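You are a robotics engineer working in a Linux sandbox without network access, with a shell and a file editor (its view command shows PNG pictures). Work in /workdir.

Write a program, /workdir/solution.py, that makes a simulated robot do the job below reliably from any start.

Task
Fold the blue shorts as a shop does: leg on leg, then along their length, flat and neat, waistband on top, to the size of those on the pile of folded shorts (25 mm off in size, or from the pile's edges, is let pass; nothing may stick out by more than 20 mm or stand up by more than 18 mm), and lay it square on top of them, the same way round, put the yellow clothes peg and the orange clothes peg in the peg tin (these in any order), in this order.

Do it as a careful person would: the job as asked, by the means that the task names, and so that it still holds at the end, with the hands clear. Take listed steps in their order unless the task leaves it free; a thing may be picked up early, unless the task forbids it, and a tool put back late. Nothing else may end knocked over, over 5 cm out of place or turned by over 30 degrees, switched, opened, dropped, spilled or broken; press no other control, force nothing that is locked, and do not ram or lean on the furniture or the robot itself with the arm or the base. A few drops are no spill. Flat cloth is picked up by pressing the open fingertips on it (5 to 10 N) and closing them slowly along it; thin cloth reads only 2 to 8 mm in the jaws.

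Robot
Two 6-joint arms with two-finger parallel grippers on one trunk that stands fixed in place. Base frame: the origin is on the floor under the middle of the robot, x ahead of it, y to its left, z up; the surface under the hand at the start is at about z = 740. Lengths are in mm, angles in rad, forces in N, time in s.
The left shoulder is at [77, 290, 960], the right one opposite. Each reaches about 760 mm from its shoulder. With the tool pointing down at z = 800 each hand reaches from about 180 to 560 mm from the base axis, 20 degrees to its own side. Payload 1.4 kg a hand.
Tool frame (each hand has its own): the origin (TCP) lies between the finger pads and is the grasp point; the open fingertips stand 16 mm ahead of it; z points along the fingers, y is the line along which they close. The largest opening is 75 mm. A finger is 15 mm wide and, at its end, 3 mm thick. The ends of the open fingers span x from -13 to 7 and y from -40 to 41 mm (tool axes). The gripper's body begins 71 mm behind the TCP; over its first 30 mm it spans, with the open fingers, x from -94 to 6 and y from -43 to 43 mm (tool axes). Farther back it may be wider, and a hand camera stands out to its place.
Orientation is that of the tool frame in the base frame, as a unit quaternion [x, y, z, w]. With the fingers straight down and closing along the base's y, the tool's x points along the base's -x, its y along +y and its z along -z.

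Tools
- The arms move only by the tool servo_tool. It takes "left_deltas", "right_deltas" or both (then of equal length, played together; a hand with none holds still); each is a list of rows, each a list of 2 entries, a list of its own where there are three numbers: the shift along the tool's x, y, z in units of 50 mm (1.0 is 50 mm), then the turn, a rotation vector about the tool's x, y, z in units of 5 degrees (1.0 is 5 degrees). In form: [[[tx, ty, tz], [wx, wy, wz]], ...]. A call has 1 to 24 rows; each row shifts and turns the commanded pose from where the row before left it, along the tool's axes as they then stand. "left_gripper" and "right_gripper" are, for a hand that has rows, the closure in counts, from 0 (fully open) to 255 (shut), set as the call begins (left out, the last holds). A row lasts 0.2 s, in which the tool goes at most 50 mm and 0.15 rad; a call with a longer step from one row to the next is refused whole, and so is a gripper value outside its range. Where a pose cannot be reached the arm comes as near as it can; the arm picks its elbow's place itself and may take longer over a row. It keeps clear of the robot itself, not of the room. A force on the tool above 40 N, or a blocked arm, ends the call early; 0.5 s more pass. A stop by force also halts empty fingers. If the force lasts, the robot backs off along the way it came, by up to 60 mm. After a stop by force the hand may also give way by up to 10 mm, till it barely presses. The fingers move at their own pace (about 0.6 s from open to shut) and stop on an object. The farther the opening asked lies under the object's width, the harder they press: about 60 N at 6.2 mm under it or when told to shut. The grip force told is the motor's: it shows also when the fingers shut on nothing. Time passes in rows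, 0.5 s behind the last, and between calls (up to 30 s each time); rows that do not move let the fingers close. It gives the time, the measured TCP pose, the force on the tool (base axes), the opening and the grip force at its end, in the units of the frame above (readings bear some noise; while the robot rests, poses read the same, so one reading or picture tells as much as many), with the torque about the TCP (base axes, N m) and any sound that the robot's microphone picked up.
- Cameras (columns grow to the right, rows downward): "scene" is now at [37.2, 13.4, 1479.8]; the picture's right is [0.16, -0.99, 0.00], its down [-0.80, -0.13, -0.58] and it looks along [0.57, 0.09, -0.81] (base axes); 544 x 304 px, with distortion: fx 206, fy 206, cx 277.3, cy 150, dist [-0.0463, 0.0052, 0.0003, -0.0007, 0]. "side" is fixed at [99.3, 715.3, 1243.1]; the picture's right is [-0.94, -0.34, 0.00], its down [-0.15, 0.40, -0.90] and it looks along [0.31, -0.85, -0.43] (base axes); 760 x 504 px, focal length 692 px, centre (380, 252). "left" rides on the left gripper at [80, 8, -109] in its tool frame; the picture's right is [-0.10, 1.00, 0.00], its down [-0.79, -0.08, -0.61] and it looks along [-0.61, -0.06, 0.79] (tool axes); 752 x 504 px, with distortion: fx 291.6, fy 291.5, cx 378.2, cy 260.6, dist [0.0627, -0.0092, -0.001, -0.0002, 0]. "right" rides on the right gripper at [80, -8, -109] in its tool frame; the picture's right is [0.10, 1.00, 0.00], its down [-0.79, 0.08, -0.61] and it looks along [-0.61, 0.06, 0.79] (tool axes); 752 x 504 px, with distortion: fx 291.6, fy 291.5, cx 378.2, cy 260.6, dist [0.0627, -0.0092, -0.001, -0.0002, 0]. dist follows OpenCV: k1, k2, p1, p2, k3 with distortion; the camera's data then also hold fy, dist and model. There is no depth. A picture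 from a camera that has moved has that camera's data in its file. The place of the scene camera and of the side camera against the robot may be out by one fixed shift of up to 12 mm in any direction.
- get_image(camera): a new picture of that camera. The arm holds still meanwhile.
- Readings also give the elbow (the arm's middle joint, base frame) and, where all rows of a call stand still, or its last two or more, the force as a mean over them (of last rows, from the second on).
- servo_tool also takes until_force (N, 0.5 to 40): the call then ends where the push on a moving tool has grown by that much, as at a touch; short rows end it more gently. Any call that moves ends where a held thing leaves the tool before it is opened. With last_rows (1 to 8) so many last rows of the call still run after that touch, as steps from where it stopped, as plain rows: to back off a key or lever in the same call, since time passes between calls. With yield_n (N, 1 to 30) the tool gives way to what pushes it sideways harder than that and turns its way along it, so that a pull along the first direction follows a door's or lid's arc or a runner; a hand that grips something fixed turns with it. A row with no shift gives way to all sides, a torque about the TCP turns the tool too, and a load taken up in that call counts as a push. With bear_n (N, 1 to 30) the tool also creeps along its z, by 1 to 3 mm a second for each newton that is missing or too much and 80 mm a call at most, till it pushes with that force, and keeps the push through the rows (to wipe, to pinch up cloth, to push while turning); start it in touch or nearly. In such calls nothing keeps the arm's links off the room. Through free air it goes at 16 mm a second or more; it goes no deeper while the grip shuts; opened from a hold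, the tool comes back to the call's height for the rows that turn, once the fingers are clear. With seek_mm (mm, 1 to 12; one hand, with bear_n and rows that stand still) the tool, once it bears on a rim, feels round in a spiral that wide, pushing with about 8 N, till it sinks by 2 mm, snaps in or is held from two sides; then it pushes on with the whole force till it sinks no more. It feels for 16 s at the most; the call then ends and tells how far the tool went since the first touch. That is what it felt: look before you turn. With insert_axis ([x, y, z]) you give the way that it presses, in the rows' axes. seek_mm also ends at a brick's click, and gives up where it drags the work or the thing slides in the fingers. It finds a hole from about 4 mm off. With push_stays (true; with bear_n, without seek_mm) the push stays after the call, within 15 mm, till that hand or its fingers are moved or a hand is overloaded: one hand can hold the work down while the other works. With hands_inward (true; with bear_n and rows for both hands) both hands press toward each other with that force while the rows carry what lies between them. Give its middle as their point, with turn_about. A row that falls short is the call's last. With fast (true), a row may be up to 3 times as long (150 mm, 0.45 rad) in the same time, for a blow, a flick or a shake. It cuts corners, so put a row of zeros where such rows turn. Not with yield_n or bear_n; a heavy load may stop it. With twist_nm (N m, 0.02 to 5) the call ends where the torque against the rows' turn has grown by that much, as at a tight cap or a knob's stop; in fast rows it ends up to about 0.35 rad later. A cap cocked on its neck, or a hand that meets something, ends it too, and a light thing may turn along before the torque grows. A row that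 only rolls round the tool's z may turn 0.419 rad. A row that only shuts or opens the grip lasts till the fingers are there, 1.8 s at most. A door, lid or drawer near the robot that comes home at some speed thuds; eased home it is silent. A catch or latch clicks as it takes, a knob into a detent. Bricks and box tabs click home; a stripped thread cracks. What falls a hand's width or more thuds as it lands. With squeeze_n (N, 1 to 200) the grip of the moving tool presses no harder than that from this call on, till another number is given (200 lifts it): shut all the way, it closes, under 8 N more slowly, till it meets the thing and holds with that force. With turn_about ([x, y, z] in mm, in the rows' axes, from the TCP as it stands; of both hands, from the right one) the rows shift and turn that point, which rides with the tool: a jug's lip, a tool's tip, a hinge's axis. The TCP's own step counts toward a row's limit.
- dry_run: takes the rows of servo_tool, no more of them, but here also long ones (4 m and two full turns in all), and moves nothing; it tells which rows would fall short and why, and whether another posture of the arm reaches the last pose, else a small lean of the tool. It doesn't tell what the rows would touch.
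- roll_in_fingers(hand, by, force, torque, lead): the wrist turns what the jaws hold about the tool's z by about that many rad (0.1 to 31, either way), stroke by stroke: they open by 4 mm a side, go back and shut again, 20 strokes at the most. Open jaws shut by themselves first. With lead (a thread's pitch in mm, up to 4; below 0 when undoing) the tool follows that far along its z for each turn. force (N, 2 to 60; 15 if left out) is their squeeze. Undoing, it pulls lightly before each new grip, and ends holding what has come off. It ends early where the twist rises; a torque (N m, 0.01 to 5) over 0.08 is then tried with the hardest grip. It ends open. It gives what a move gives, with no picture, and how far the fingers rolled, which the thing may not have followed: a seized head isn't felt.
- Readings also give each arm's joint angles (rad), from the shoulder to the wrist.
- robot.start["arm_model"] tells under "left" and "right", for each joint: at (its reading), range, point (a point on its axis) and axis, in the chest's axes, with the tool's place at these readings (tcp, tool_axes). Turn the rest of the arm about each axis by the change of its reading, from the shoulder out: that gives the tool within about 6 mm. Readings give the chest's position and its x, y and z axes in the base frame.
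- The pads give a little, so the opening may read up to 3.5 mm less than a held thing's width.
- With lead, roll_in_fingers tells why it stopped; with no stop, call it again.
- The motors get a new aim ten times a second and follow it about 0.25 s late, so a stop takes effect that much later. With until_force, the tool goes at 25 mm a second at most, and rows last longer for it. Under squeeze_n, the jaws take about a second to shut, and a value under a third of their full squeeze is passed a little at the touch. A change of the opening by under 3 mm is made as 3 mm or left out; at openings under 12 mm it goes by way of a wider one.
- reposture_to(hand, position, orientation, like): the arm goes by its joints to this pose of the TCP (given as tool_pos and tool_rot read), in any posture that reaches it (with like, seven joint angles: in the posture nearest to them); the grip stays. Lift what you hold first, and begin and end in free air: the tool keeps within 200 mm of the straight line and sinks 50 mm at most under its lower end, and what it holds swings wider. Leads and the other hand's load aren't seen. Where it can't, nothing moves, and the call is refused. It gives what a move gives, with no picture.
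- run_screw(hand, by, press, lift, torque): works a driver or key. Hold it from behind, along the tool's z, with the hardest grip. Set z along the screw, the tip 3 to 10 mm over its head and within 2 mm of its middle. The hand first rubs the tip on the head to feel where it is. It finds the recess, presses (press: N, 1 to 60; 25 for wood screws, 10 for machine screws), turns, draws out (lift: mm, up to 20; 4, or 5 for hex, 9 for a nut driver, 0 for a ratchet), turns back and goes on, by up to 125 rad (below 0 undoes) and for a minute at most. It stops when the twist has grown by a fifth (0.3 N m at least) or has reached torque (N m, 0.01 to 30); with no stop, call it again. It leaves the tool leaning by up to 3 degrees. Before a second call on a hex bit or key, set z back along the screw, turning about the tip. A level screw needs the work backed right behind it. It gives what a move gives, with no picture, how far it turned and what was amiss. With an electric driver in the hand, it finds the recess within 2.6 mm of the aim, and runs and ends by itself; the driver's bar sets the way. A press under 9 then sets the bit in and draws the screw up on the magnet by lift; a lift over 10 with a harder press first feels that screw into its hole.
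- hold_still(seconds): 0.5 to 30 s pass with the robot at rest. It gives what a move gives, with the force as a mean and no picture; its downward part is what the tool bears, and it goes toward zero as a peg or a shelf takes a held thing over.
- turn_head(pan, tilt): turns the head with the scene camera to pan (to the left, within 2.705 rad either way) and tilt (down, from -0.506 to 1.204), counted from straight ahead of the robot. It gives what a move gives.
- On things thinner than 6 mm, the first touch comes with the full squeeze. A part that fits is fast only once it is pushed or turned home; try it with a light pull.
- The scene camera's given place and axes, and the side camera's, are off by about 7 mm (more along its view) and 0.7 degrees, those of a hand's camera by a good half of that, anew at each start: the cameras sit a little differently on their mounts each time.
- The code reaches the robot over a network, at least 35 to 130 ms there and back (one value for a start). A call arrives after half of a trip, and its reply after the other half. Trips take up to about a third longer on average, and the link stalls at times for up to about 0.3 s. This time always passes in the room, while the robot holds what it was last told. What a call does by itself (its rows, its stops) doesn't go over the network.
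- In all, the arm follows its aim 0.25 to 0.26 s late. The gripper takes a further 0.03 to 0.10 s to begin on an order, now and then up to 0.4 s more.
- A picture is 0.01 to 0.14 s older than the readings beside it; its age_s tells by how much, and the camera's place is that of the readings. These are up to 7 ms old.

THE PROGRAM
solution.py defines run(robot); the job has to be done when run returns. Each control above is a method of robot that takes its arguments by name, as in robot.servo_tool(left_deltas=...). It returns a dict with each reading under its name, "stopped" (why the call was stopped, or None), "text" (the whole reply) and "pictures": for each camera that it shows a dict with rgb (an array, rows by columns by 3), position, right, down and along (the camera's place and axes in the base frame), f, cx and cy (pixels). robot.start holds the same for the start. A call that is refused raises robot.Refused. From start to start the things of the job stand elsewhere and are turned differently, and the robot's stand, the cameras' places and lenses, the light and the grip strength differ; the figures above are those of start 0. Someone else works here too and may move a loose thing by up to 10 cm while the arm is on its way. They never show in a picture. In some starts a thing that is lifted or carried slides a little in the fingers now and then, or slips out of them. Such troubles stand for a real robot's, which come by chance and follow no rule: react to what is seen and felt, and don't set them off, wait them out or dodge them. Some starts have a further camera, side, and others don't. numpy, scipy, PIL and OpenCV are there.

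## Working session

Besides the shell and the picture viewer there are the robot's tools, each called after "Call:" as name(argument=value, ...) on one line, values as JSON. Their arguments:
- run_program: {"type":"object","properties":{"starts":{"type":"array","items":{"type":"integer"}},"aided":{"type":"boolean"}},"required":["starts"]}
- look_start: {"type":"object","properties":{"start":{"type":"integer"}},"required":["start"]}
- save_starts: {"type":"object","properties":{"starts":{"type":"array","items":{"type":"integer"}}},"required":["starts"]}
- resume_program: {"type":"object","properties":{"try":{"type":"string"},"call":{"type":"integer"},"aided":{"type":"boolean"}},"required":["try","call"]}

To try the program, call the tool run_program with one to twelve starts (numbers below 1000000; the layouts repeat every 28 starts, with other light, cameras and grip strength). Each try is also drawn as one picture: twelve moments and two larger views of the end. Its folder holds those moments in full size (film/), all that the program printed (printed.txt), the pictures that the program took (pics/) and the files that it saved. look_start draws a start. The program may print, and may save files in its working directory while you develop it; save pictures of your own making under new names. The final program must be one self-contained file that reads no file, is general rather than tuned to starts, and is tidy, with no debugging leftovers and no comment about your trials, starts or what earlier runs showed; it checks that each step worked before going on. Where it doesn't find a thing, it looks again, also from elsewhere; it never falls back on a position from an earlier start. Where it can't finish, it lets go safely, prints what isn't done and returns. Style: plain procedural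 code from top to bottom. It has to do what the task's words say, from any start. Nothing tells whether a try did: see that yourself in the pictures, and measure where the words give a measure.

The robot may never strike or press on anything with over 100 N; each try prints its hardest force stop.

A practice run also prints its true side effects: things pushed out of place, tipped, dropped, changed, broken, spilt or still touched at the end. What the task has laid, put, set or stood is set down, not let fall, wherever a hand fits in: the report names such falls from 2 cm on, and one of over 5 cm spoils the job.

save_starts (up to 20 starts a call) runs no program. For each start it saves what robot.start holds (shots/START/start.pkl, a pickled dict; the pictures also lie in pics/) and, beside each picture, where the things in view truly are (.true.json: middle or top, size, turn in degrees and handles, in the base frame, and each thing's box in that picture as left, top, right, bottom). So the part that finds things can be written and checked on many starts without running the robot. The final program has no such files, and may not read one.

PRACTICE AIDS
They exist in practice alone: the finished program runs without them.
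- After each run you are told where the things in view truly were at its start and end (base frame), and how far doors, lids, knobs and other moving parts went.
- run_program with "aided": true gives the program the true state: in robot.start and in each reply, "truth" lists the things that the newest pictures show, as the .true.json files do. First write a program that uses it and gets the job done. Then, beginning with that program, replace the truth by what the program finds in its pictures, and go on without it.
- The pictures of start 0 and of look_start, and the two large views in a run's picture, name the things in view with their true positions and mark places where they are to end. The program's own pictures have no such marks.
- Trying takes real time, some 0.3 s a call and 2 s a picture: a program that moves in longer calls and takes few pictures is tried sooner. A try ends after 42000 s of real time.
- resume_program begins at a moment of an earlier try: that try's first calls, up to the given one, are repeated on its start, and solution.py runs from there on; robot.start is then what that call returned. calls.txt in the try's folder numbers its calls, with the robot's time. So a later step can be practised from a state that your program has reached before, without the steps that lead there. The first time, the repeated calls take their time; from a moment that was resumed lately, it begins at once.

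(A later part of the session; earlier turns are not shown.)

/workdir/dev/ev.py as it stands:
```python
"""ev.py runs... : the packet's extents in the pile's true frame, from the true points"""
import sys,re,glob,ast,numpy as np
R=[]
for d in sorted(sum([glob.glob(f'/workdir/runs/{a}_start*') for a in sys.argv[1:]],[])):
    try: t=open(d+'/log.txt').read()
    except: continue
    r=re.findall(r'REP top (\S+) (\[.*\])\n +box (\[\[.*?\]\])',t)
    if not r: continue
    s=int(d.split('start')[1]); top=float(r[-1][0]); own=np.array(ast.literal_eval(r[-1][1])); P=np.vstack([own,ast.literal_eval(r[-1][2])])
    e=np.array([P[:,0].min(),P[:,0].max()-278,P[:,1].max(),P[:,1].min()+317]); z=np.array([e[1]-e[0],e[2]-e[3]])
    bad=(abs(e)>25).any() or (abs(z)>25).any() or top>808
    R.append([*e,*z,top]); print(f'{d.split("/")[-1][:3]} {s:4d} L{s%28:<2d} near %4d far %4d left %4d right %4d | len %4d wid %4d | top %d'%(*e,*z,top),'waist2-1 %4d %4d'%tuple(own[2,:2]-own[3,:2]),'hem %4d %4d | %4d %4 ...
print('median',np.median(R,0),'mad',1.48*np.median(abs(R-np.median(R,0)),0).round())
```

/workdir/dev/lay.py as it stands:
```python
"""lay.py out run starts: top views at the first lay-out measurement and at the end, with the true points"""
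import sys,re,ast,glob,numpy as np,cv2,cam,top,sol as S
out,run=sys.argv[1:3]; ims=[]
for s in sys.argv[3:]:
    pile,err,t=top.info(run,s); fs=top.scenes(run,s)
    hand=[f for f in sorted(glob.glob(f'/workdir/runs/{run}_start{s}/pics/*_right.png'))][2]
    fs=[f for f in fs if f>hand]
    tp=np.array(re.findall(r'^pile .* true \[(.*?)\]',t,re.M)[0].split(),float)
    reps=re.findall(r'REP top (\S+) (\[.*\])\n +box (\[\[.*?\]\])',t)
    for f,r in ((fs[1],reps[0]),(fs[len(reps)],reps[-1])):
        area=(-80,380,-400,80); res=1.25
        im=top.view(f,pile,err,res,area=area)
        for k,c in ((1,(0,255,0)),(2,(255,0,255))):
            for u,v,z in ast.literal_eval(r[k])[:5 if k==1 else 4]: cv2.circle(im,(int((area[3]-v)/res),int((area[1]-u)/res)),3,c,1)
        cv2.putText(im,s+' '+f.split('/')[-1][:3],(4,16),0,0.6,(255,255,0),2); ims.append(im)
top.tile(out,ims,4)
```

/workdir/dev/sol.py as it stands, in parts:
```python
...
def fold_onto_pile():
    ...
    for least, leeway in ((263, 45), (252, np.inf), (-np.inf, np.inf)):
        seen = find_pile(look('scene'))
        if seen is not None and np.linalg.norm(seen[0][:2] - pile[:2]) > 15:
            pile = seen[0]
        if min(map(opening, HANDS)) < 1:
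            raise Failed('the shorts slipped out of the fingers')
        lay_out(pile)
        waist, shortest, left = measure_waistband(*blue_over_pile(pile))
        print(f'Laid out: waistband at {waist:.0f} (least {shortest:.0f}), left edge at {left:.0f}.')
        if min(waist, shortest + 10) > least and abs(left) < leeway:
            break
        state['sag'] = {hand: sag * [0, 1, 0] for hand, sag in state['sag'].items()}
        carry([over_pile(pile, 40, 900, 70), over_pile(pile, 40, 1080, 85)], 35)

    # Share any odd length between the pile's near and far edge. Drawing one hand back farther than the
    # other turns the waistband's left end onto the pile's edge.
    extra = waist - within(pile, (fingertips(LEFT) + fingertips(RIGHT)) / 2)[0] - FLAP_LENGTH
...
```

```bash
cd /workdir/dev; python ev.py 052; for d in ../runs/052_*; do echo "== ${d: -3}" $(grep -E "Laid out|over|lower|Not done|cut short|Traceback|REPOS" $d/log.txt | sed 's/waistband at//;s/left edge at/L/;s/array//g' | tr '\n' ' ' | tr -s ' ' | cut -c1-420); done
```

```text
052  644 L0  near    6 far    6 left    7 right    1 | len    0 wid    6 | top 802 waist2-1  -15  -10 hem  185 -316 |  174 -299 n=1 
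052  647 L3  near  -10 far   -4 left    0 right    2 | len    6 wid   -2 | top 800 waist2-1  -15  -16 hem  193 -315 |  190 -313 n=1 
052  648 L4  near  -25 far    0 left  -26 right   26 | len   25 wid  -52 | top 803 waist2-1  -15  -17 hem  201 -291 |  195 -289 n=1 BAD
052  649 L5  near   -7 far    6 left   10 right    4 | len   13 wid    6 | top 799 waist2-1  -17  -16 hem  167 -313 |  163 -308 n=1 
052  651 L7  near   -9 far   10 left   -5 right    2 | len   19 wid   -7 | top 798 waist2-1  -27  -38 hem  179 -315 |  135 -287 n=1 
052  654 L10 near   -7 far    2 left    7 right   32 | len    9 wid  -25 | top 806 waist2-1  -43  -12 hem  185 -280 |  196 -225 n=1 BAD
052  658 L14 near   -9 far    4 left    3 right    6 | len   13 wid   -3 | top 801 waist2-1  -14  -10 hem  193 -309 |  178 -311 n=1 
052  660 L16 near  -12 far    5 left    6 right   17 | len   17 wid  -11 | top 804 waist2-1  -21    0 hem  216 -300 |  183 -299 n=1 
052  663 L19 near   -7 far   -8 left   13 right   32 | len   -1 wid  -19 | top 813 waist2-1  -13  -12 hem  211 -285 |  204 -283 n=2 BAD
052  665 L21 near   -7 far   -3 left   -7 right    6 | len    4 wid  -13 | top 802 waist2-1   -8   11 hem  203 -311 |  186 -308 n=1 
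052  667 L23 near  -18 far    9 left  -17 right   25 | len   27 wid  -42 | top 802 waist2-1  -19  -21 hem  184 -292 |  178 -291 n=1 BAD
052  671 L27 near  -16 far   -4 left   -4 right    3 | len   12 wid   -7 | top 807 waist2-1  -20  -19 hem  187 -314 |  181 -312 n=1 
median [ -9.    3.    1.5   6.   12.5  -9.  802. ] mad [ 2.96  5.92  8.88  5.92  8.88 11.84  2.96]
== 644 Laid out: 286 (least 278), L 22. over [('orange', ([-11., -9., 53.]))] lower miss [2.2 0.9 9.5] Fz 12.2 lower miss [ 4.4 2.3 10.3] Fz 2.1 over [('yellow', ([-12., 13., 52.]))] lower miss [4. 2.2 9.7] Fz 11.8
== 647 Laid out: 280 (least 274), L 2. over [('orange', ([ 5., -8., 55.]))] lower miss [ 1.2 -0. -1.3] Fz 2.4 lower miss [ 7.6 3.6 16. ] Fz 2.6 over [('yellow', ([-1., 12., 47.]))] lower miss [ 2.9 -0.1 7.4] Fz 8.8
== 648 Move cut short: out of reach Laid out: 286 (least 286), L -22. over [('orange', ([-8., -9., 54.]))] lower miss [ 4.2 -0.8 -2.1] Fz 2.7 over [('yellow', ([ 2., 15., 49.]))] lower miss [-1.6 -1.7 12.7] Fz 20.1
== 649 Laid out: 290 (least 286), L 19. over [('orange', ([ -1., -19., 48.]))] lower miss [ 1.1 -0.1 1.7] Fz 4.0 over [('yellow', ([ 1., 6., 51.]))] lower miss [4. 0.8 0.3] Fz 3.5
== 651 Laid out: 294 (least 284), L 8. over [('orange', ([-5., -8., 54.]))] lower miss [ 5.1 -0.6 0.3] Fz 3.1 over [('yellow', ([-5., 10., 51.]))] lower miss [4.9 0.9 5.2] Fz 7.8
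== 654 Laid out: 289 (least 288), L 2. over [('yellow', ([ -4., -11., 44.]))] lower miss [ 4.5 -0.4 1.4] Fz 2.8 over [('orange', ([-11., 8., 55.]))] lower miss [3.4 0.2 4.8] Fz 5.2
== 658 Laid out: 281 (least 272), L 20. over [('orange', ([-4., -9., 50.]))] lower miss [ 4.1 0.2 -1. ] Fz 3.0 lower miss [13.2 6.9 5.3] Fz 2.6 over [('yellow', ([-5., 10., 60.]))] lower miss [6.6 1.9 5.9] Fz 6.7
== 660 Laid out: 284 (least 278), L 27. over [('orange', ([ 4., -8., 65.]))] lower miss [ 1.4 -0.4 7.3] Fz 8.8 over [('yellow', ([ 9., 6., 59.]))] lower miss [ 3.5 1.2 10.9] Fz 9.7
== 663 Laid out: 262 (least 248), L 20. Laid out: 262 (least 248), L 23. over [('orange', ([ 1., -11., 59.]))] lower miss [ 2.9 0.5 -1.4] Fz 2.8 over [('yellow', ([ 3., 7., 59.]))] lower miss [3.5 0.9 5.6] Fz 7.3
== 665 Laid out: 284 (least 282), L 6. over [('orange', ([ 0., -10., 48.]))] lower miss [ 4.5 -0.9 0.1] Fz 2.9 over [('yellow', ([ 1., 9., 55.]))] lower miss [ 2.6 -0.7 17.2] Fz 19.8 over [('yellow', ([-2., 5., 49.]))] lower miss [11.4 -0.9 6. ] Fz 7.1
== 667 Move cut short: out of reach Laid out: 294 (least 292), L -16. over [('orange', ([-10., -11., 55.]))] lower miss [ 3.6 -0.3 1. ] Fz 7.9 over [('yellow', ([-9., 13., 50.]))] lower miss [2.2 0.2 4.6] Fz 9.2
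== 671 Laid out: 284 (least 278), L 6. over [('orange', ([ 0., -9., 50.]))] lower miss [ 5.2 -0.4 0.9] Fz 2.4 over [('yellow', ([ 1., 10., 57.]))] lower miss [3.2 0.1 7.1] Fz 11.5
```

```bash
cd /workdir/dev; python ev.py 02* 03* | grep -E "L4 |L23|L19|L15|L9 |L8 "; for s in 648 667 663 654; do echo "== $s"; sed -n '/^flat/,/On the pile/p' ../runs/052_start$s/log.txt | grep -v "^ *box" | cut -c1-230 | tail -n +3; done
```

```text
022  424 L4  near   -9 far   22 left   -2 right  -17 | len   31 wid   15 | top 799 waist2-1  -25  -43 hem  145 -334 |  160 -322 n=1 BAD
025  452 L4  near    3 far    5 left  -13 right    7 | len    2 wid  -20 | top 815 waist2-1  -11  -11 hem  214 -308 |  205 -310 n=1 BAD
025  456 L8  near   -2 far    5 left   -5 right    0 | len    7 wid   -5 | top 802 waist2-1   -6    2 hem  203 -312 |  172 -317 n=1 
025  457 L9  near  -11 far    3 left   32 right   20 | len   14 wid   12 | top 813 waist2-1  -14    4 hem  204 -297 |  185 -277 n=1 BAD
025  471 L23 near    7 far   13 left   12 right   12 | len    6 wid    0 | top 801 waist2-1  -16  -14 hem  209 -305 |  177 -292 n=1 
027  508 L4  near   -5 far    5 left   -2 right   -1 | len   10 wid   -1 | top 799 waist2-1  -13  -16 hem  186 -318 |  147 -296 n=1 
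027  513 L9  near  -19 far   -7 left   17 right    8 | len   12 wid    9 | top 805 waist2-1  -15    5 hem  192 -309 |  169 -304 n=1 
027  519 L15 near   -5 far    2 left   11 right    8 | len    7 wid    3 | top 802 waist2-1  -15    0 hem  206 -309 |  182 -306 n=1 
027  523 L19 near   -8 far    1 left   -9 right    8 | len    9 wid  -17 | top 800 waist2-1  -18  -14 hem  193 -309 |  188 -303 n=2 
028  540 L8  near    4 far    4 left  -11 right   -5 | len    0 wid   -6 | top 804 waist2-1   -7   -9 hem  215 -312 |  191 -322 n=1 
028  541 L9  near   -2 far  -13 left   10 right    0 | len  -11 wid   10 | top 806 waist2-1   -6    9 hem  183 -317 |  171 -307 n=3 
034  569 L9  near  -13 far  -10 left    8 right   -2 | len    3 wid   10 | top 804 waist2-1  -13   -2 hem  184 -319 |  171 -300 n=1 
== 648
  mount [-1.5  2.6  0. ]
  locate left blue True [-6.  2.  4.] [-0.1  1.3 -5.4] [114]
  locate left blue True [-3. -3.  5.] [ 2.1  0.7 -5. ] [122]
press t=17 | l [232 486 746] d=[ 7 -1 21] Fz=19 w=53.8
pinch t=20 | l [244 486 746] d=[19 -2 21] Fz=18 w=4.3
press t=34 | l [317 -87 752] d=[ 5 -3 22] Fz=8 w=17.5
press t=41 | l [284 -84 753] d=[ 1  4 23] Fz=7 w=17.8
Move cut short: out of reach
   !! ["left hand out of reach, approached as far as the arm can: row 2 (row 2: the arm would meet the robot's body; short by 2.0 mm and 0.087 rad)"] [[0.0, 0.0], [6.67, 0.02]]
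pile [ 378.3 -120.7   -1.4] true [ 373.6 -117.2   -2. ]
halved [201.6 195.9   0.1] scene err [4.5 0.9 2.3]
    true top 765.0 [[204, -118, 742], [199, -112, 761], [673, 1, 757], [681, 10, 747], [676, 191, 759]]
  locate left red True [ -3.  -2. -11.] [-1.7  1.7 -3.6] [58]
  locate right red True [0. 6. 6.] [3.  0.7 0.2] [116]
  locate left red True [ -5.  -5. -10.] [-1.9  4.5 -2.5] [58, 20]
  locate right red True [ 1.  8. 13.] [ 1.2  1.3 -1.2] [116, 58]
  locate left blue True [-0.  4.  5.] [-1.4 -0.7 -6.1] [372]
  locate right blue True [0. 4. 1.] [ 2.2  0.9 -1. ] [370]
press t=64 | l [418 157 749] d=[-3  3 25] Fz=24 w=74.7 | r [411 -47 747] d=[ 8  2 23] Fz=8 w=74.7
pinch t=71 | l [441 149 749] d=[21 -5 25] Fz=18 w=7.3 | r [416 -41 747] d=[13  9 23] Fz=9 w=8.2
hang t=74 | l [ 384   41 1043] d=[-14  -5 -31] Fz=-4 w=6.3 | r [ 405 -154 1085] d=[ -3  11 -17] Fz=-4 w=7.5
  grips [ -26.9 -249.9]
pile [ 379.6 -121.3   -1.7] true [ 373.6 -117.2   -2. ]
   ?? [[60.62, 0.14], [22.01, 0.09]] []
sag t=77 | l [ 461 -152 1027] d=[-17  -2 -58] Fz=-0 w=6.2 | r [ 474 -364 1065] d=[  2   9 -20] Fz=1 w=7.2
   ?? [[77.01, 0.15], [32.36, 0.09]] []
   dry every row is in reach
sag t=84 | l [ 387 -152  800] d=[-18   0 -42] Fz=-5 w=5.9 | r [ 403 -364  814] d=[ 3 11 -8] Fz=-4 w=7.2
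    REP top 834.0 [[209, -293, 784], [201, -290, 774], [271, -220, 794], [287, -206, 777], [291, -36, 796]]
Laid out: waistband at 286 (least 286), left edge at -22.
sag t=85 | l [ 375 -156  798] d=[-16  -3 -25] Fz=-1 w=5.9 | r [ 390 -370  798] d=[9 7 7] Fz=6 w=7.2
sag t=86 | l [ 373 -153  795] d=[-16  -3 -24] Fz=-2 w=5.9 | r [ 386 -367  796] d=[12  6 10] Fz=5 w=7.2
release t=88 | l [ 371 -147  789] d=[-18   2 -26] Fz=-0 w=21.9 | r [ 382 -370  791] d=[10  2  9] Fz=3 w=22.2
    REP top 803.0 [[201, -291, 783], [195, -289, 774], [260, -222, 792], [275, -205, 779], [278, -34, 794]]
On the pile: waistband at 274 (least 274), left edge at -22.
== 667
  mount [3.  4.5 0. ]
  locate left blue True [ 2.  7. -2.] [-1.4  2.6 -4.4] [125]
  locate left blue True [  1. -15.  -6.] [-2.   0.5 -3.8] [128]
press t=16 | l [231 536 740] d=[-1  1 15] Fz=8 w=53.6
pinch t=21 | l [242 537 739] d=[10  1 14] Fz=8 w=3.7
press t=40 | l [316 -38 744] d=[ 3 -1 14] Fz=5 w=17.4
press t=48 | l [283 -36 744] d=[ 4 -1 14] Fz=6 w=18.5
Move cut short: out of reach
   !! ["left hand out of reach, approached as far as the arm can: row 2 (row 2: the arm would meet the robot's body; short by 1.0 mm and 0.105 rad)"] [[0.0, 0.0], [5.02, 0.01]]
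pile [371.2 -86.8   2.8] true [371.9 -83.5   3. ]
halved [202.1 256.5  -0.1] scene err [-1.4  3.7 11.9]
    true top 766.0 [[213, -56, 742], [207, -57, 759], [680, 61, 757], [690, 71, 748], [681, 251, 760]]
  locate left red True [ -1.   1. -16.] [-0.3  2.3 -2.4] [58]
  locate right red True [-2.  5.  3.] [0.7 1.  1.8] [117]
  locate left red True [ -3.  -3. -16.] [-1.3  5.1 -1.7] [58, 26]
  locate right red True [-2.  7.  4.] [0.6 1.7 1. ] [117, 58]
  locate left blue True [-2. -2. -0.] [ 1.4  1.7 -6.8] [288]
  locate right blue True [ 0.  4. -3.] [0.9 1.5 1.1] [416]
press t=71 | l [410 220 749] d=[-18  11  25] Fz=22 w=74.0 | r [409   9 745] d=[ 1  6 21] Fz=7 w=75.1
pinch t=78 | l [436 215 749] d=[ 8  5 25] Fz=16 w=8.1 | r [417  17 745] d=[ 9 13 27] Fz=9 w=6.7
hang t=82 | l [ 388  113 1037] d=[-12  -2 -37] Fz=-3 w=4.4 | r [ 402  -89 1086] d=[ -2  14 -11] Fz=0 w=6.7
  grips [ -21.1 -244.1]
pile [370.4 -87.8   3.2] true [371.9 -83.5   3. ]
sag t=85 | l [ 461 -102 1038] d=[-11   1 -47] Fz=-0 w=4.4 | r [ 485 -319 1064] d=[  2   7 -21] Fz=1 w=6.7
   ?? [[61.1, 0.13], [31.27, 0.08]] []
   dry every row is in reach
sag t=92 | l [ 385 -110  811] d=[-15   1 -31] Fz=-4 w=4.1 | r [ 411 -324  813] d=[  0  10 -10] Fz=-4 w=6.3
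    REP top 829.0 [[194, -293, 778], [187, -292, 774], [278, -217, 794], [296, -197, 772], [303, -33, 791]]
Laid out: waistband at 294 (least 292), left edge at -16.
sag t=93 | l [ 369 -115  805] d=[-13  -2  -9] Fz=1 w=4.1 | r [ 396 -329  797] d=[6 7 4] Fz=4 w=6.3
sag t=94 | l [ 367 -113  803] d=[-13  -2  -5] Fz=2 w=4.1 | r [ 390 -327  794] d=[7 6 6] Fz=4 w=6.3
release t=101 | l [ 367 -107  794] d=[-12   3  -8] Fz=3 w=22.2 | r [ 390 -325  792] d=[9 8 7] Fz=0 w=22.6
    REP top 802.0 [[184, -292, 778], [178, -291, 774], [262, -219, 794], [281, -198, 778], [287, -34, 791]]
On the pile: waistband at 282 (least 280), left edge at -14.
== 663
  mount [-1.8  2.6  0. ]
  locate left blue True [ -1. -11.   2.] [-0.6  0.7 -1.5] [108]
  locate left blue True [-5.  8.  6.] [ 2.   0.5 -2.4] [111]
press t=18 | l [283 543 749] d=[ 2  6 24] Fz=15 w=54.1
pinch t=20 | l [294 542 748] d=[13  4 23] Fz=12 w=4.6
press t=34 | l [371 -33 752] d=[ 4 -4 22] Fz=7 w=17.5
press t=42 | l [339 -34 752] d=[ 5 -5 22] Fz=8 w=17.5
pile [507.4 -72.3  -1.1] true [496.6 -70.2  -2. ]
halved [255.6 262.8  -0.2] scene err [3.2 1.4 6.8]
    true top 766.0 [[252, -56, 742], [248, -46, 760], [724, 66, 757], [731, 64, 748], [728, 252, 754]]
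  locate left red True [-2. -5.  4.] [-4.2 -1.  -0.3] [53]
  locate right red True [  9.   5. -15.] [-2.8 -0.1  3.3] [97]
  locate left red True [-4. -7.  8.] [-3.6  0.5  1.3] [53, 44]
  locate right red True [ 11.   7. -12.] [-4.1  0.9  2.3] [97, 60]
  locate left blue True [1. 7. 4.] [-5.2 -2.8 -1.1] [405]
  locate right blue True [ 0. -5. -4.] [-2.5  4.   4.1] [554]
press t=66 | l [462 232 749] d=[ 7 -1 25] Fz=9 w=74.6 | r [465  21 749] d=[ 3  4 25] Fz=7 w=74.9
pinch t=73 | l [467 229 749] d=[12 -4 25] Fz=10 w=10.9 | r [473  29 750] d=[11 12 33] Fz=10 w=6.3
hang t=77 | l [ 443  116 1065] d=[ -8   0 -29] Fz=-4 w=9.9 | r [ 470  -67 1073] d=[ 0 13 -9] Fz=3 w=5.9
  grips [ -18. -241.]
pile [502.1 -75.2  -0.1] true [496.6 -70.2  -2. ]
sag t=80 | l [ 597  -98 1057] d=[-10  -6 -28] Fz=-2 w=8.6 | r [ 604 -295 1074] d=[  2  20 -11] Fz=2 w=5.9
   dry every row is in reach
sag t=86 | l [ 530 -107  815] d=[ -5  -9 -15] Fz=-3 w=8.2 | r [ 539 -305  808] d=[ 8 16 -5] Fz=-5 w=5.6
    REP top 836.0 [[231, -278, 771], [224, -274, 769], [271, -165, 790], [282, -153, 778], [241, 23, 774]]
Laid out: waistband at 262 (least 248), left edge at 20.
pile None true [496.6 -70.2  -2. ]
sag t=91 | l [ 594 -104 1056] d=[-13  -9 -29] Fz=-3 w=7.9 | r [ 598 -303 1061] d=[ -4  15 -24] Fz=-1 w=5.6
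   dry every row is in reach
sag t=97 | l [ 531 -105  817] d=[ -4 -11 -14] Fz=-4 w=7.6 | r [ 535 -304  817] d=[  4  13 -10] Fz=-3 w=5.6
    REP top 837.0 [[225, -277, 774], [218, -276, 772], [266, -167, 790], [278, -153, 776], [244, 21, 779]]
Laid out: waistband at 262 (least 248), left edge at 23.
sag t=99 | l [ 535 -105  809] d=[ -8 -13  13] Fz=4 w=7.6 | r [ 522 -306  802] d=[ 9  8 10] Fz=0 w=5.6
sag t=100 | l [ 540 -105  806] d=[ -7 -16  17] Fz=3 w=7.6 | r [ 519 -305  802] d=[12  7 15] Fz=2 w=5.6
release t=106 | l [ 545 -100  799] d=[ -1 -13  17] Fz=3 w=22.4 | r [ 513 -306  794] d=[ 9  3 13] Fz=3 w=22.4
    REP top 813.0 [[211, -285, 779], [204, -283, 773], [257, -176, 792], [270, -164, 777], [250, 13, 784]]
On the pile: waistband at 260 (least 252), left edge at 16.
== 654
  mount [6.1 3.8 0. ]
  locate left blue True [-8. 11.  5.] [-2.4  1.4 -1.5] [108]
  locate left blue True [-3.  3.  8.] [ 2.3  0.5 -3.2] [108]
press t=16 | l [338 449 752] d=[11 -3 27] Fz=26 w=54.0
pinch t=20 | l [341 460 751] d=[14  8 26] Fz=22 w=3.7
press t=34 | l [ 418 -123  753] d=[ 9  1 23] Fz=4 w=17.9
press t=42 | l [ 385 -126  753] d=[ 9 -3 23] Fz=5 w=18.0
pile [ 536.5 -151.4    2.9] true [ 535.9 -154.5    3. ]
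halved [285.6 158.3  -3.6] scene err [ 5.6 -6.9 14.1]
    true top 778.0 [[272, -159, 743], [258, -106, 768], [726, -70, 756], [756, -64, 749], [753, 106, 767]]
  locate left red True [ -9.  -3. -12.] [-2.1  0.2 -1.7] [59]
  locate right red True [-13.  13.  14.] [5.2 2.1 2.2] [112]
  locate left red True [-14.  -5.  -4.] [-2.8  3.   1.1] [59, 51]
  locate right red True [-13.  15.  22.] [3.6 3.  0.5] [112, 56]
  locate left blue True [1. 9. 7.] [-3.   0.3 -2.8] [391]
  locate right blue True [-1. 21.  5.] [ 4.5  1.7 -0.1] [343]
press t=63 | l [490 118 753] d=[11  3 29] Fz=10 w=75.0 | r [476 -98 748] d=[ 5  0 24] Fz=9 w=74.6
pinch t=70 | l [495 109 752] d=[16 -5 28] Fz=8 w=8.2 | r [482 -90 749] d=[11  7 25] Fz=10 w=4.4
press t=73 | r [479 -84 748] d=[ 3 -3 24] Fz=8 w=74.9
pinch t=80 | r [483 -78 748] d=[ 7  2 24] Fz=8 w=6.2
hang t=84 | l [ 461   -3 1054] d=[ -8   0 -25] Fz=-3 w=7.9 | r [ 459 -195 1090] d=[ -3   9 -17] Fz=-4 w=6.1
  grips [ -23.3 -232.3]
pile None true [ 535.9 -154.5    3. ]
sag t=86 | l [ 617 -172 1104] d=[ -5  -2 -29] Fz=-5 w=7.4 | r [ 628 -369 1111] d=[ -4  10 -22] Fz=-2 w=6.0
   dry every row is in reach
sag t=92 | l [ 570 -176  812] d=[  4   1 -19] Fz=-4 w=7.0 | r [ 577 -371  810] d=[  1  15 -14] Fz=-3 w=5.9
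    REP top 831.0 [[200, -275, 774], [202, -217, 774], [254, -190, 809], [297, -181, 768], [293, -28, 798]]
Laid out: waistband at 289 (least 288), left edge at 2.
sag t=94 | l [ 544 -182  789] d=[  1   0 -13] Fz=-3 w=7.0 | r [ 562 -380  800] d=[ 7 11  3] Fz=-1 w=5.9
sag t=94 | l [ 546 -181  789] d=[ -1  -1 -11] Fz=-3 w=7.0 | r [ 557 -379  798] d=[10  9  6] Fz=-1 w=5.9
release t=97 | l [ 546 -180  788] d=[ -2  -2 -10] Fz=0 w=22.0 | r [ 553 -383  796] d=[8 4 8] Fz=1 w=21.8
    REP top 806.0 [[185, -280, 774], [196, -225, 774], [237, -194, 806], [280, -182, 778], [269, -27, 798]]
On the pile: waistband at 274 (least 270), left edge at 0.
```

```bash
cd /workdir/dev; python lay.py a 052 648 667 663 654 660 651
```

```text
(no output)
```

View /workdir/view/a.png

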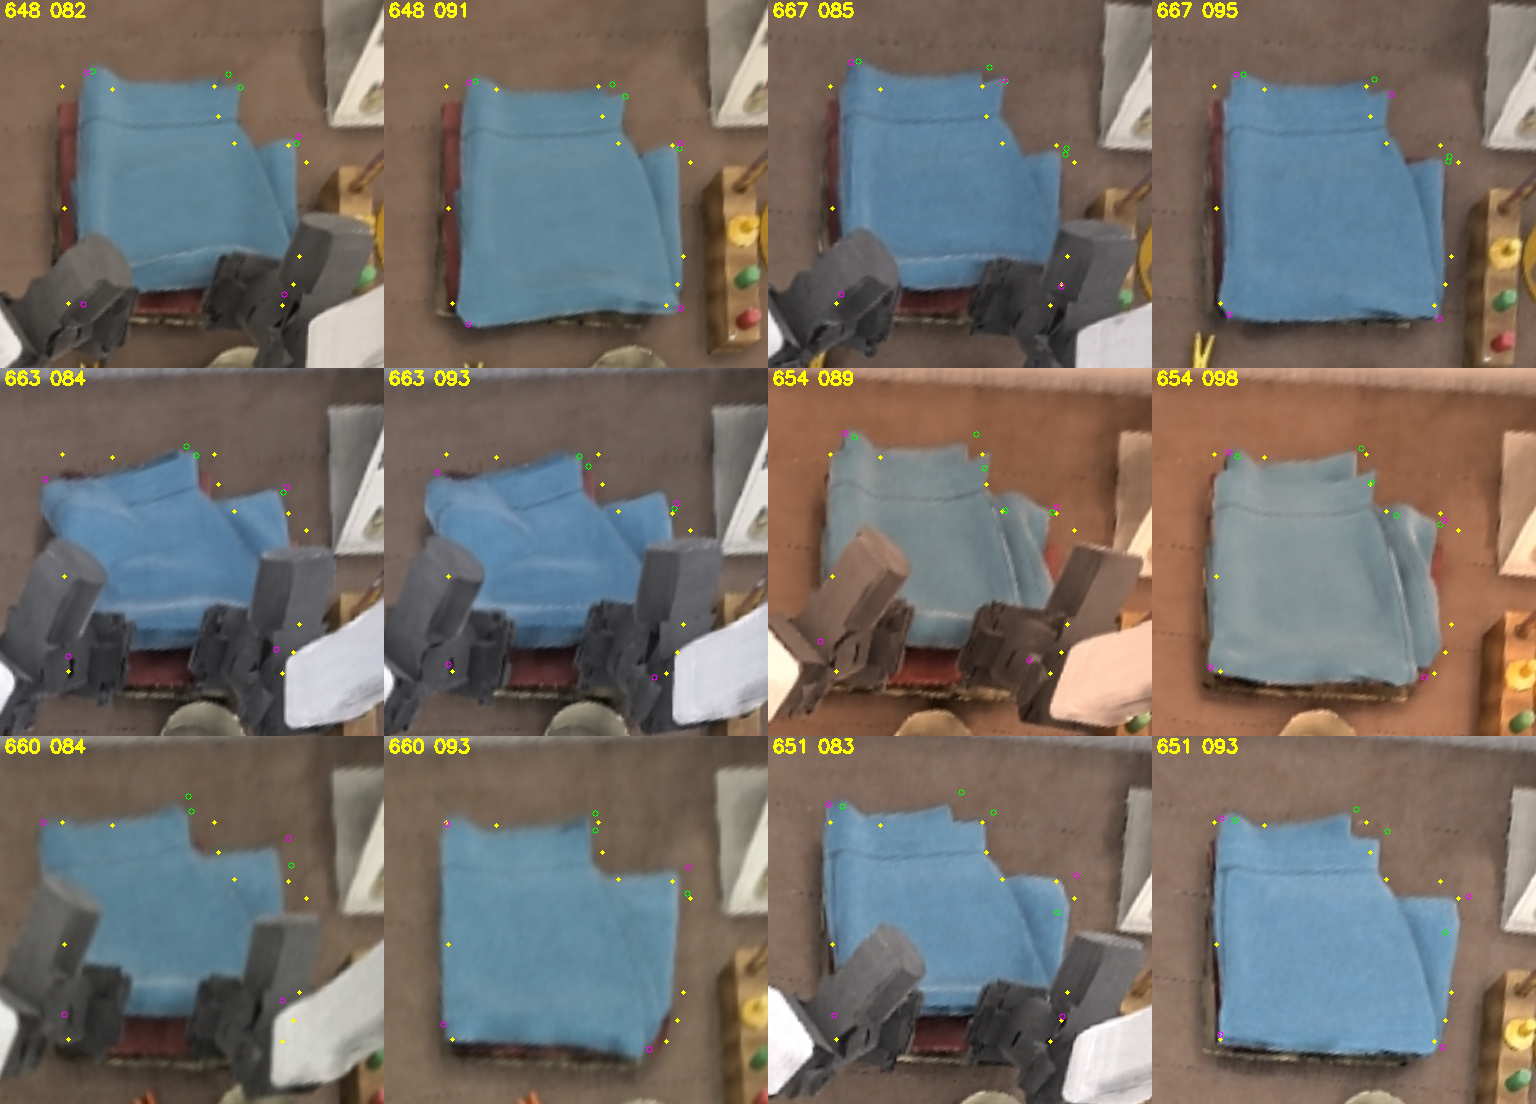

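```bash
cd /workdir/dev; cat half.py | head -30; for d in ../runs/046_* ../runs/052_*; do s=${d: -3}; echo "$s L$((s%28))" $(grep -E "^flat|^halved" -A1 $d/log.txt | grep -v "^--" | sed -n '1p;3,4p' | sed 's/scene err.*//' | tr -s ' ' | tr '\n' ' ' | cut -c1-150) $(grep -m2 -E "^press|^pinch" $d/log.txt | grep -o "d=.*" | tr '\n' ' '); done
```

```text
"""half.py out run cols res starts: top views of the shorts after the first fold"""
import sys,re,glob,numpy as np,cv2,cam,top,sol as S
def halved(run,s):
    t=open(f'/workdir/runs/{run}_start{s}/log.txt').read()
    fr=np.array(re.search(r'^flat \[(.*?)\]',t,re.M).group(1).split(),float)
    fs=sorted(glob.glob(f'/workdir/runs/{run}_start{s}/pics/*.png')); fs=[f for f in fs if '/000_' not in f]
    k=next(i for i,f in enumerate(fs) if 'left' in f); k=next(i for i in range(k,len(fs)) if 'scene' in fs[i])
    return fr,fs[k],[f for f in fs[:k] if 'left' in f]
if __name__=='__main__':
    out,run,cols,res=sys.argv[1:5]; ims=[]
    for s in sys.argv[5:]:
        fr,f,_=halved(run,s); p=cam.loadpic(f); p['axes']=np.array([p['right'],p['down'],p['along']]); p['rgb']=p['rgb'].astype(np.float32)
        im=S.top_view(p,748,(-50,520,-370,50),float(res),fr)[0][::-1,::-1]; im=np.nan_to_num(im); g=np.median(im[...,1])
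        im=((im/g-1)*1.8*120+120).clip(0,255).astype(np.uint8).copy(); cv2.putText(im,s,(4,16),0,0.6,(255,255,0),2); ims.append(im)
    top.tile(out,ims,int(cols))
616 L0 flat [277.3 252.9 -0.2] halved [254.7 257.1 -0.1] true top 766.0 [[259, -56, 742], [260, -57, 758], [732, 72, 758], [737, 69, 748], [730, 258, 755]] d=[ 5 1 17] Fz=10 w=53.9 d=[15 2 17] Fz=10 w=4.8
618 L2 flat [271.3 332. 0.3] halved [253.6 306.8 0.2] true top 766.0 [[261, -10, 742], [252, -3, 759], [727, 112, 757], [738, 120, 748], [730, 302, 759]] d=[ 9 3 18] Fz=8 w=54.0 d=[19 3 18] Fz=9 w=3.6
620 L4 flat [217.6 212.1 0.2] halved [206.8 211.3 -2.3] true top 766.0 [[195, -101, 742], [198, -99, 755], [676, 6, 758], [679, 2, 748], [682, 192, 754]] d=[ 3 2 15] Fz=13 w=53.8 d=[17 3 14] Fz=11 w=3.8
624 L8 flat [264. 209.1 0.7] halved [247.3 207.4 0.3] true top 765.0 [[253, -109, 742], [255, -113, 760], [725, 16, 757], [729, 24, 747], [721, 207, 758]] d=[ 4 6 26] Fz=9 w=74.8 | r [589 55 764] d=[11 12 38] Fz=7 w=74.8 d=[ 6 2 18] Fz=16 w=53.6
625 L9 flat [223.8 206.5 0.2] halved [193.4 210.7 -5.8] true top 772.0 [[163, -101, 742], [182, -94, 772], [643, -27, 757], [651, -19, 747], [662, 162, 759 d=[ 2 5 20] Fz=21 w=54.2 d=[19 4 20] Fz=18 w=4.0
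626 L10 flat [314.7 156.6 0.3] halved [281.1 156.6 -3.9] true top 771.0 [[262, -163, 742], [273, -145, 763], [736, -68, 757], [747, -71, 748], [754, 119, 75 d=[11 3 23] Fz=19 w=53.7 d=[29 9 23] Fz=14 w=5.8
627 L11 flat [308.2 151.9 0.2] halved [301.6 140. 1. ] true top 766.0 [[311, -164, 742], [316, -170, 763], [781, -39, 756], [787, -33, 747], [779, 148, 760] d=[10 5 17] Fz=14 w=53.8 d=[27 10 19] Fz=11 w=4.2
629 L13 flat [258.3 263. -0. ] halved [257.8 252.4 1. ] true top 765.0 [[262, -62, 742], [274, -64, 755], [743, 79, 755], [740, 63, 748], [736, 257, 748]] d=[10 3 26] Fz=13 w=54.0 d=[ 3 2 25] Fz=14 w=2.0
632 L16 flat [319.5 214.6 0.9] halved [303.8 202.2 0.7] true top 765.0 [[304, -112, 742], [319, -110, 759], [786, 24, 754], [784, 6, 748], [783, 200, 747]] d=[ 5 7 17] Fz=12 w=53.6 d=[23 10 18] Fz=10 w=5.4
635 L19 flat [259.2 265.7 -0.6] halved [258.6 262.5 -2.2] true top 765.0 [[250, -55, 742], [249, -43, 759], [725, 64, 756], [732, 56, 748], [732, 247, 752]] d=[ 1 6 21] Fz=12 w=53.8 d=[14 7 21] Fz=13 w=6.6
637 L21 flat [321.6 209. 0.9] halved [299.8 195.7 0.6] true top 771.0 [[302, -119, 742], [310, -105, 758], [774, 9, 756], [781, 4, 748], [775, 192, 756]] d=[ 5 9 17] Fz=10 w=53.8 d=[23 13 18] Fz=11 w=3.6
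642 L26 flat [335.7 151.4 -0.6] halved [299.4 138.9 -0.1] true top 767.0 [[305, -163, 742], [309, -179, 761], [774, -51, 751], [783, -37, 747], [773, 137, 7 d=[12 6 19] Fz=16 w=53.8 d=[30 10 21] Fz=12 w=5.0
644 L0 flat [261.9 251.2 -0.4] halved [256.9 260.6 -1.5] true top 766.0 [[257, -53, 742], [254, -47, 753], [731, 66, 758], [737, 63, 748], [734, 252, 754]] d=[ 5 -1 15] Fz=7 w=54.0 d=[13 0 14] Fz=9 w=3.2
647 L3 flat [265.6 212.8 -0. ] halved [257.9 201.8 -0.8] true top 766.0 [[258, -110, 742], [257, -109, 762], [729, 6, 757], [738, 12, 747], [733, 194, 760] d=[ 3 2 17] Fz=13 w=54.0 d=[20 3 17] Fz=12 w=4.2
648 L4 flat [212.4 205.5 0.5] halved [201.6 195.9 0.1] true top 765.0 [[204, -118, 742], [199, -112, 761], [673, 1, 757], [681, 10, 747], [676, 191, 759]] d=[ 7 -1 21] Fz=19 w=53.8 d=[19 -2 21] Fz=18 w=4.3
649 L5 flat [257.3 270.7 0.8] halved [255.4 261.2 -0.2] true top 765.0 [[258, -56, 742], [252, -52, 758], [730, 58, 757], [737, 67, 747], [733, 249, 759]] d=[ 4 -1 23] Fz=12 w=54.0 d=[18 0 23] Fz=12 w=3.8
651 L7 flat [267.1 209.1 -0.4] halved [260.2 202.1 -1.7] true top 766.0 [[258, -109, 742], [259, -117, 759], [731, -1, 755], [738, 10, 747], [734, 188, 761 d=[ 5 5 20] Fz=18 w=53.6 d=[24 7 21] Fz=16 w=7.6
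654 L10 flat [312.4 168.9 -0.1] halved [285.6 158.3 -3.6] true top 778.0 [[272, -159, 743], [258, -106, 768], [726, -70, 756], [756, -64, 749], [753, 106, 7 d=[11 -3 27] Fz=26 w=54.0 d=[14 8 26] Fz=22 w=3.7
658 L14 flat [259.8 315. 0.1] halved [252.5 310.9 -0.5] true top 767.0 [[256, -6, 742], [253, -6, 759], [727, 113, 758], [735, 117, 748], [729, 301, 758]] d=[ 4 4 19] Fz=6 w=53.9 d=[14 5 19] Fz=9 w=4.5
660 L16 flat [324.8 225.1 0.2] halved [301.9 200. 2. ] true top 764.0 [[311, -119, 742], [321, -110, 757], [785, 37, 753], [787, 15, 748], [778, 210, 746]] d=[ 3 6 20] Fz=12 w=54.0 d=[ 6 7 20] Fz=12 w=5.0
663 L19 flat [265.9 258.9 0.5] halved [255.6 262.8 -0.2] true top 766.0 [[252, -56, 742], [248, -46, 760], [724, 66, 757], [731, 64, 748], [728, 252, 754]] d=[ 2 6 24] Fz=15 w=54.1 d=[13 4 23] Fz=12 w=4.6
665 L21 flat [313.9 213.2 0.8] halved [296.1 199.5 0.3] true top 770.0 [[292, -119, 742], [307, -113, 764], [771, 10, 755], [773, -1, 748], [770, 190, 752]] d=[ 6 5 25] Fz=17 w=53.8 d=[21 9 25] Fz=17 w=4.5
667 L23 flat [212.9 254.3 0.1] halved [202.1 256.5 -0.1] true top 766.0 [[213, -56, 742], [207, -57, 759], [680, 61, 757], [690, 71, 748], [681, 251, 760]] d=[-1 1 15] Fz=8 w=53.6 d=[10 1 14] Fz=8 w=3.7
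671 L27 flat [269.3 199.3 -0.5] halved [251.7 208.9 -1.4] true top 767.0 [[251, -111, 742], [250, -109, 761], [721, 7, 757], [731, 11, 748], [725, 193, 760] d=[ 5 -3 20] Fz=18 w=53.8 d=[22 1 19] Fz=16 w=6.4
```

```bash
cd /workdir; ls; ls dev; wc -l dev/sol.py; ls runs | tail -20
```

```text
__pycache__
dev
pics
runs
shots
solution.py
start0
view
cam.py
ch2.py
chain.py
clr.py
crop.py
cs.py
dat.pkl
dat.py
dat2.pkl
devtail.py
e1.py
e10.py
e11.py
e12.py
e13.py
e14.py
e15.py
e16.py
e17.py
e18.py
e2.py
e3.py
e4.py
e5.py
e6.py
e7.py
e8.py
e9.py
ev.py
ff.sh
fin.py
fit1.py
ft.py
h1.py
h2.py
half.py
hc.py
hm.py
hp.py
ik.py
ikpart.py
kin.py
last.py
lat.py
lay.pkl
lay.py
lib0.py
lib1.py
lib2.py
loc.py
m2.py
m3.py
mc.py
meas.py
mg.py
mkh.py
mock.py
mont.py
mt.sh
ol.py
om.py
opt1.py
opt2.py
ov.py
pc.py
prep.py
r1.py
r2.py
r3.py
r4.py
r5.py
reg.py
res.py
rot.py
see.py
seq.py
sk.py
sk2.py
sol.py
sol_015.py
sol_019.py
sol_022.py
sol_025.py
sol_027.py
sol_028.py
sol_034.py
sol_046.py
sol_052.py
strip.py
summ.py
summ.sh
t1.py
t10.py
t11.py
t12.py
t13.py
t14.py
t2.py
t3.py
t4.py
t5.py
t6.py
t7.py
t8.py
t9.py
tin2.py
tin3.py
tin4.py
tin5.py
top.py
tv.py
v1.py
wb.py
ws.py
955 dev/sol.py
046_start635
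046_start637
046_start642
047_start616
048_start627
049_start632
050_start632
051_start632
052_start644
052_start647
052_start648
052_start649
052_start651
052_start654
052_start658
052_start660
052_start663
052_start665
052_start667
052_start671
```

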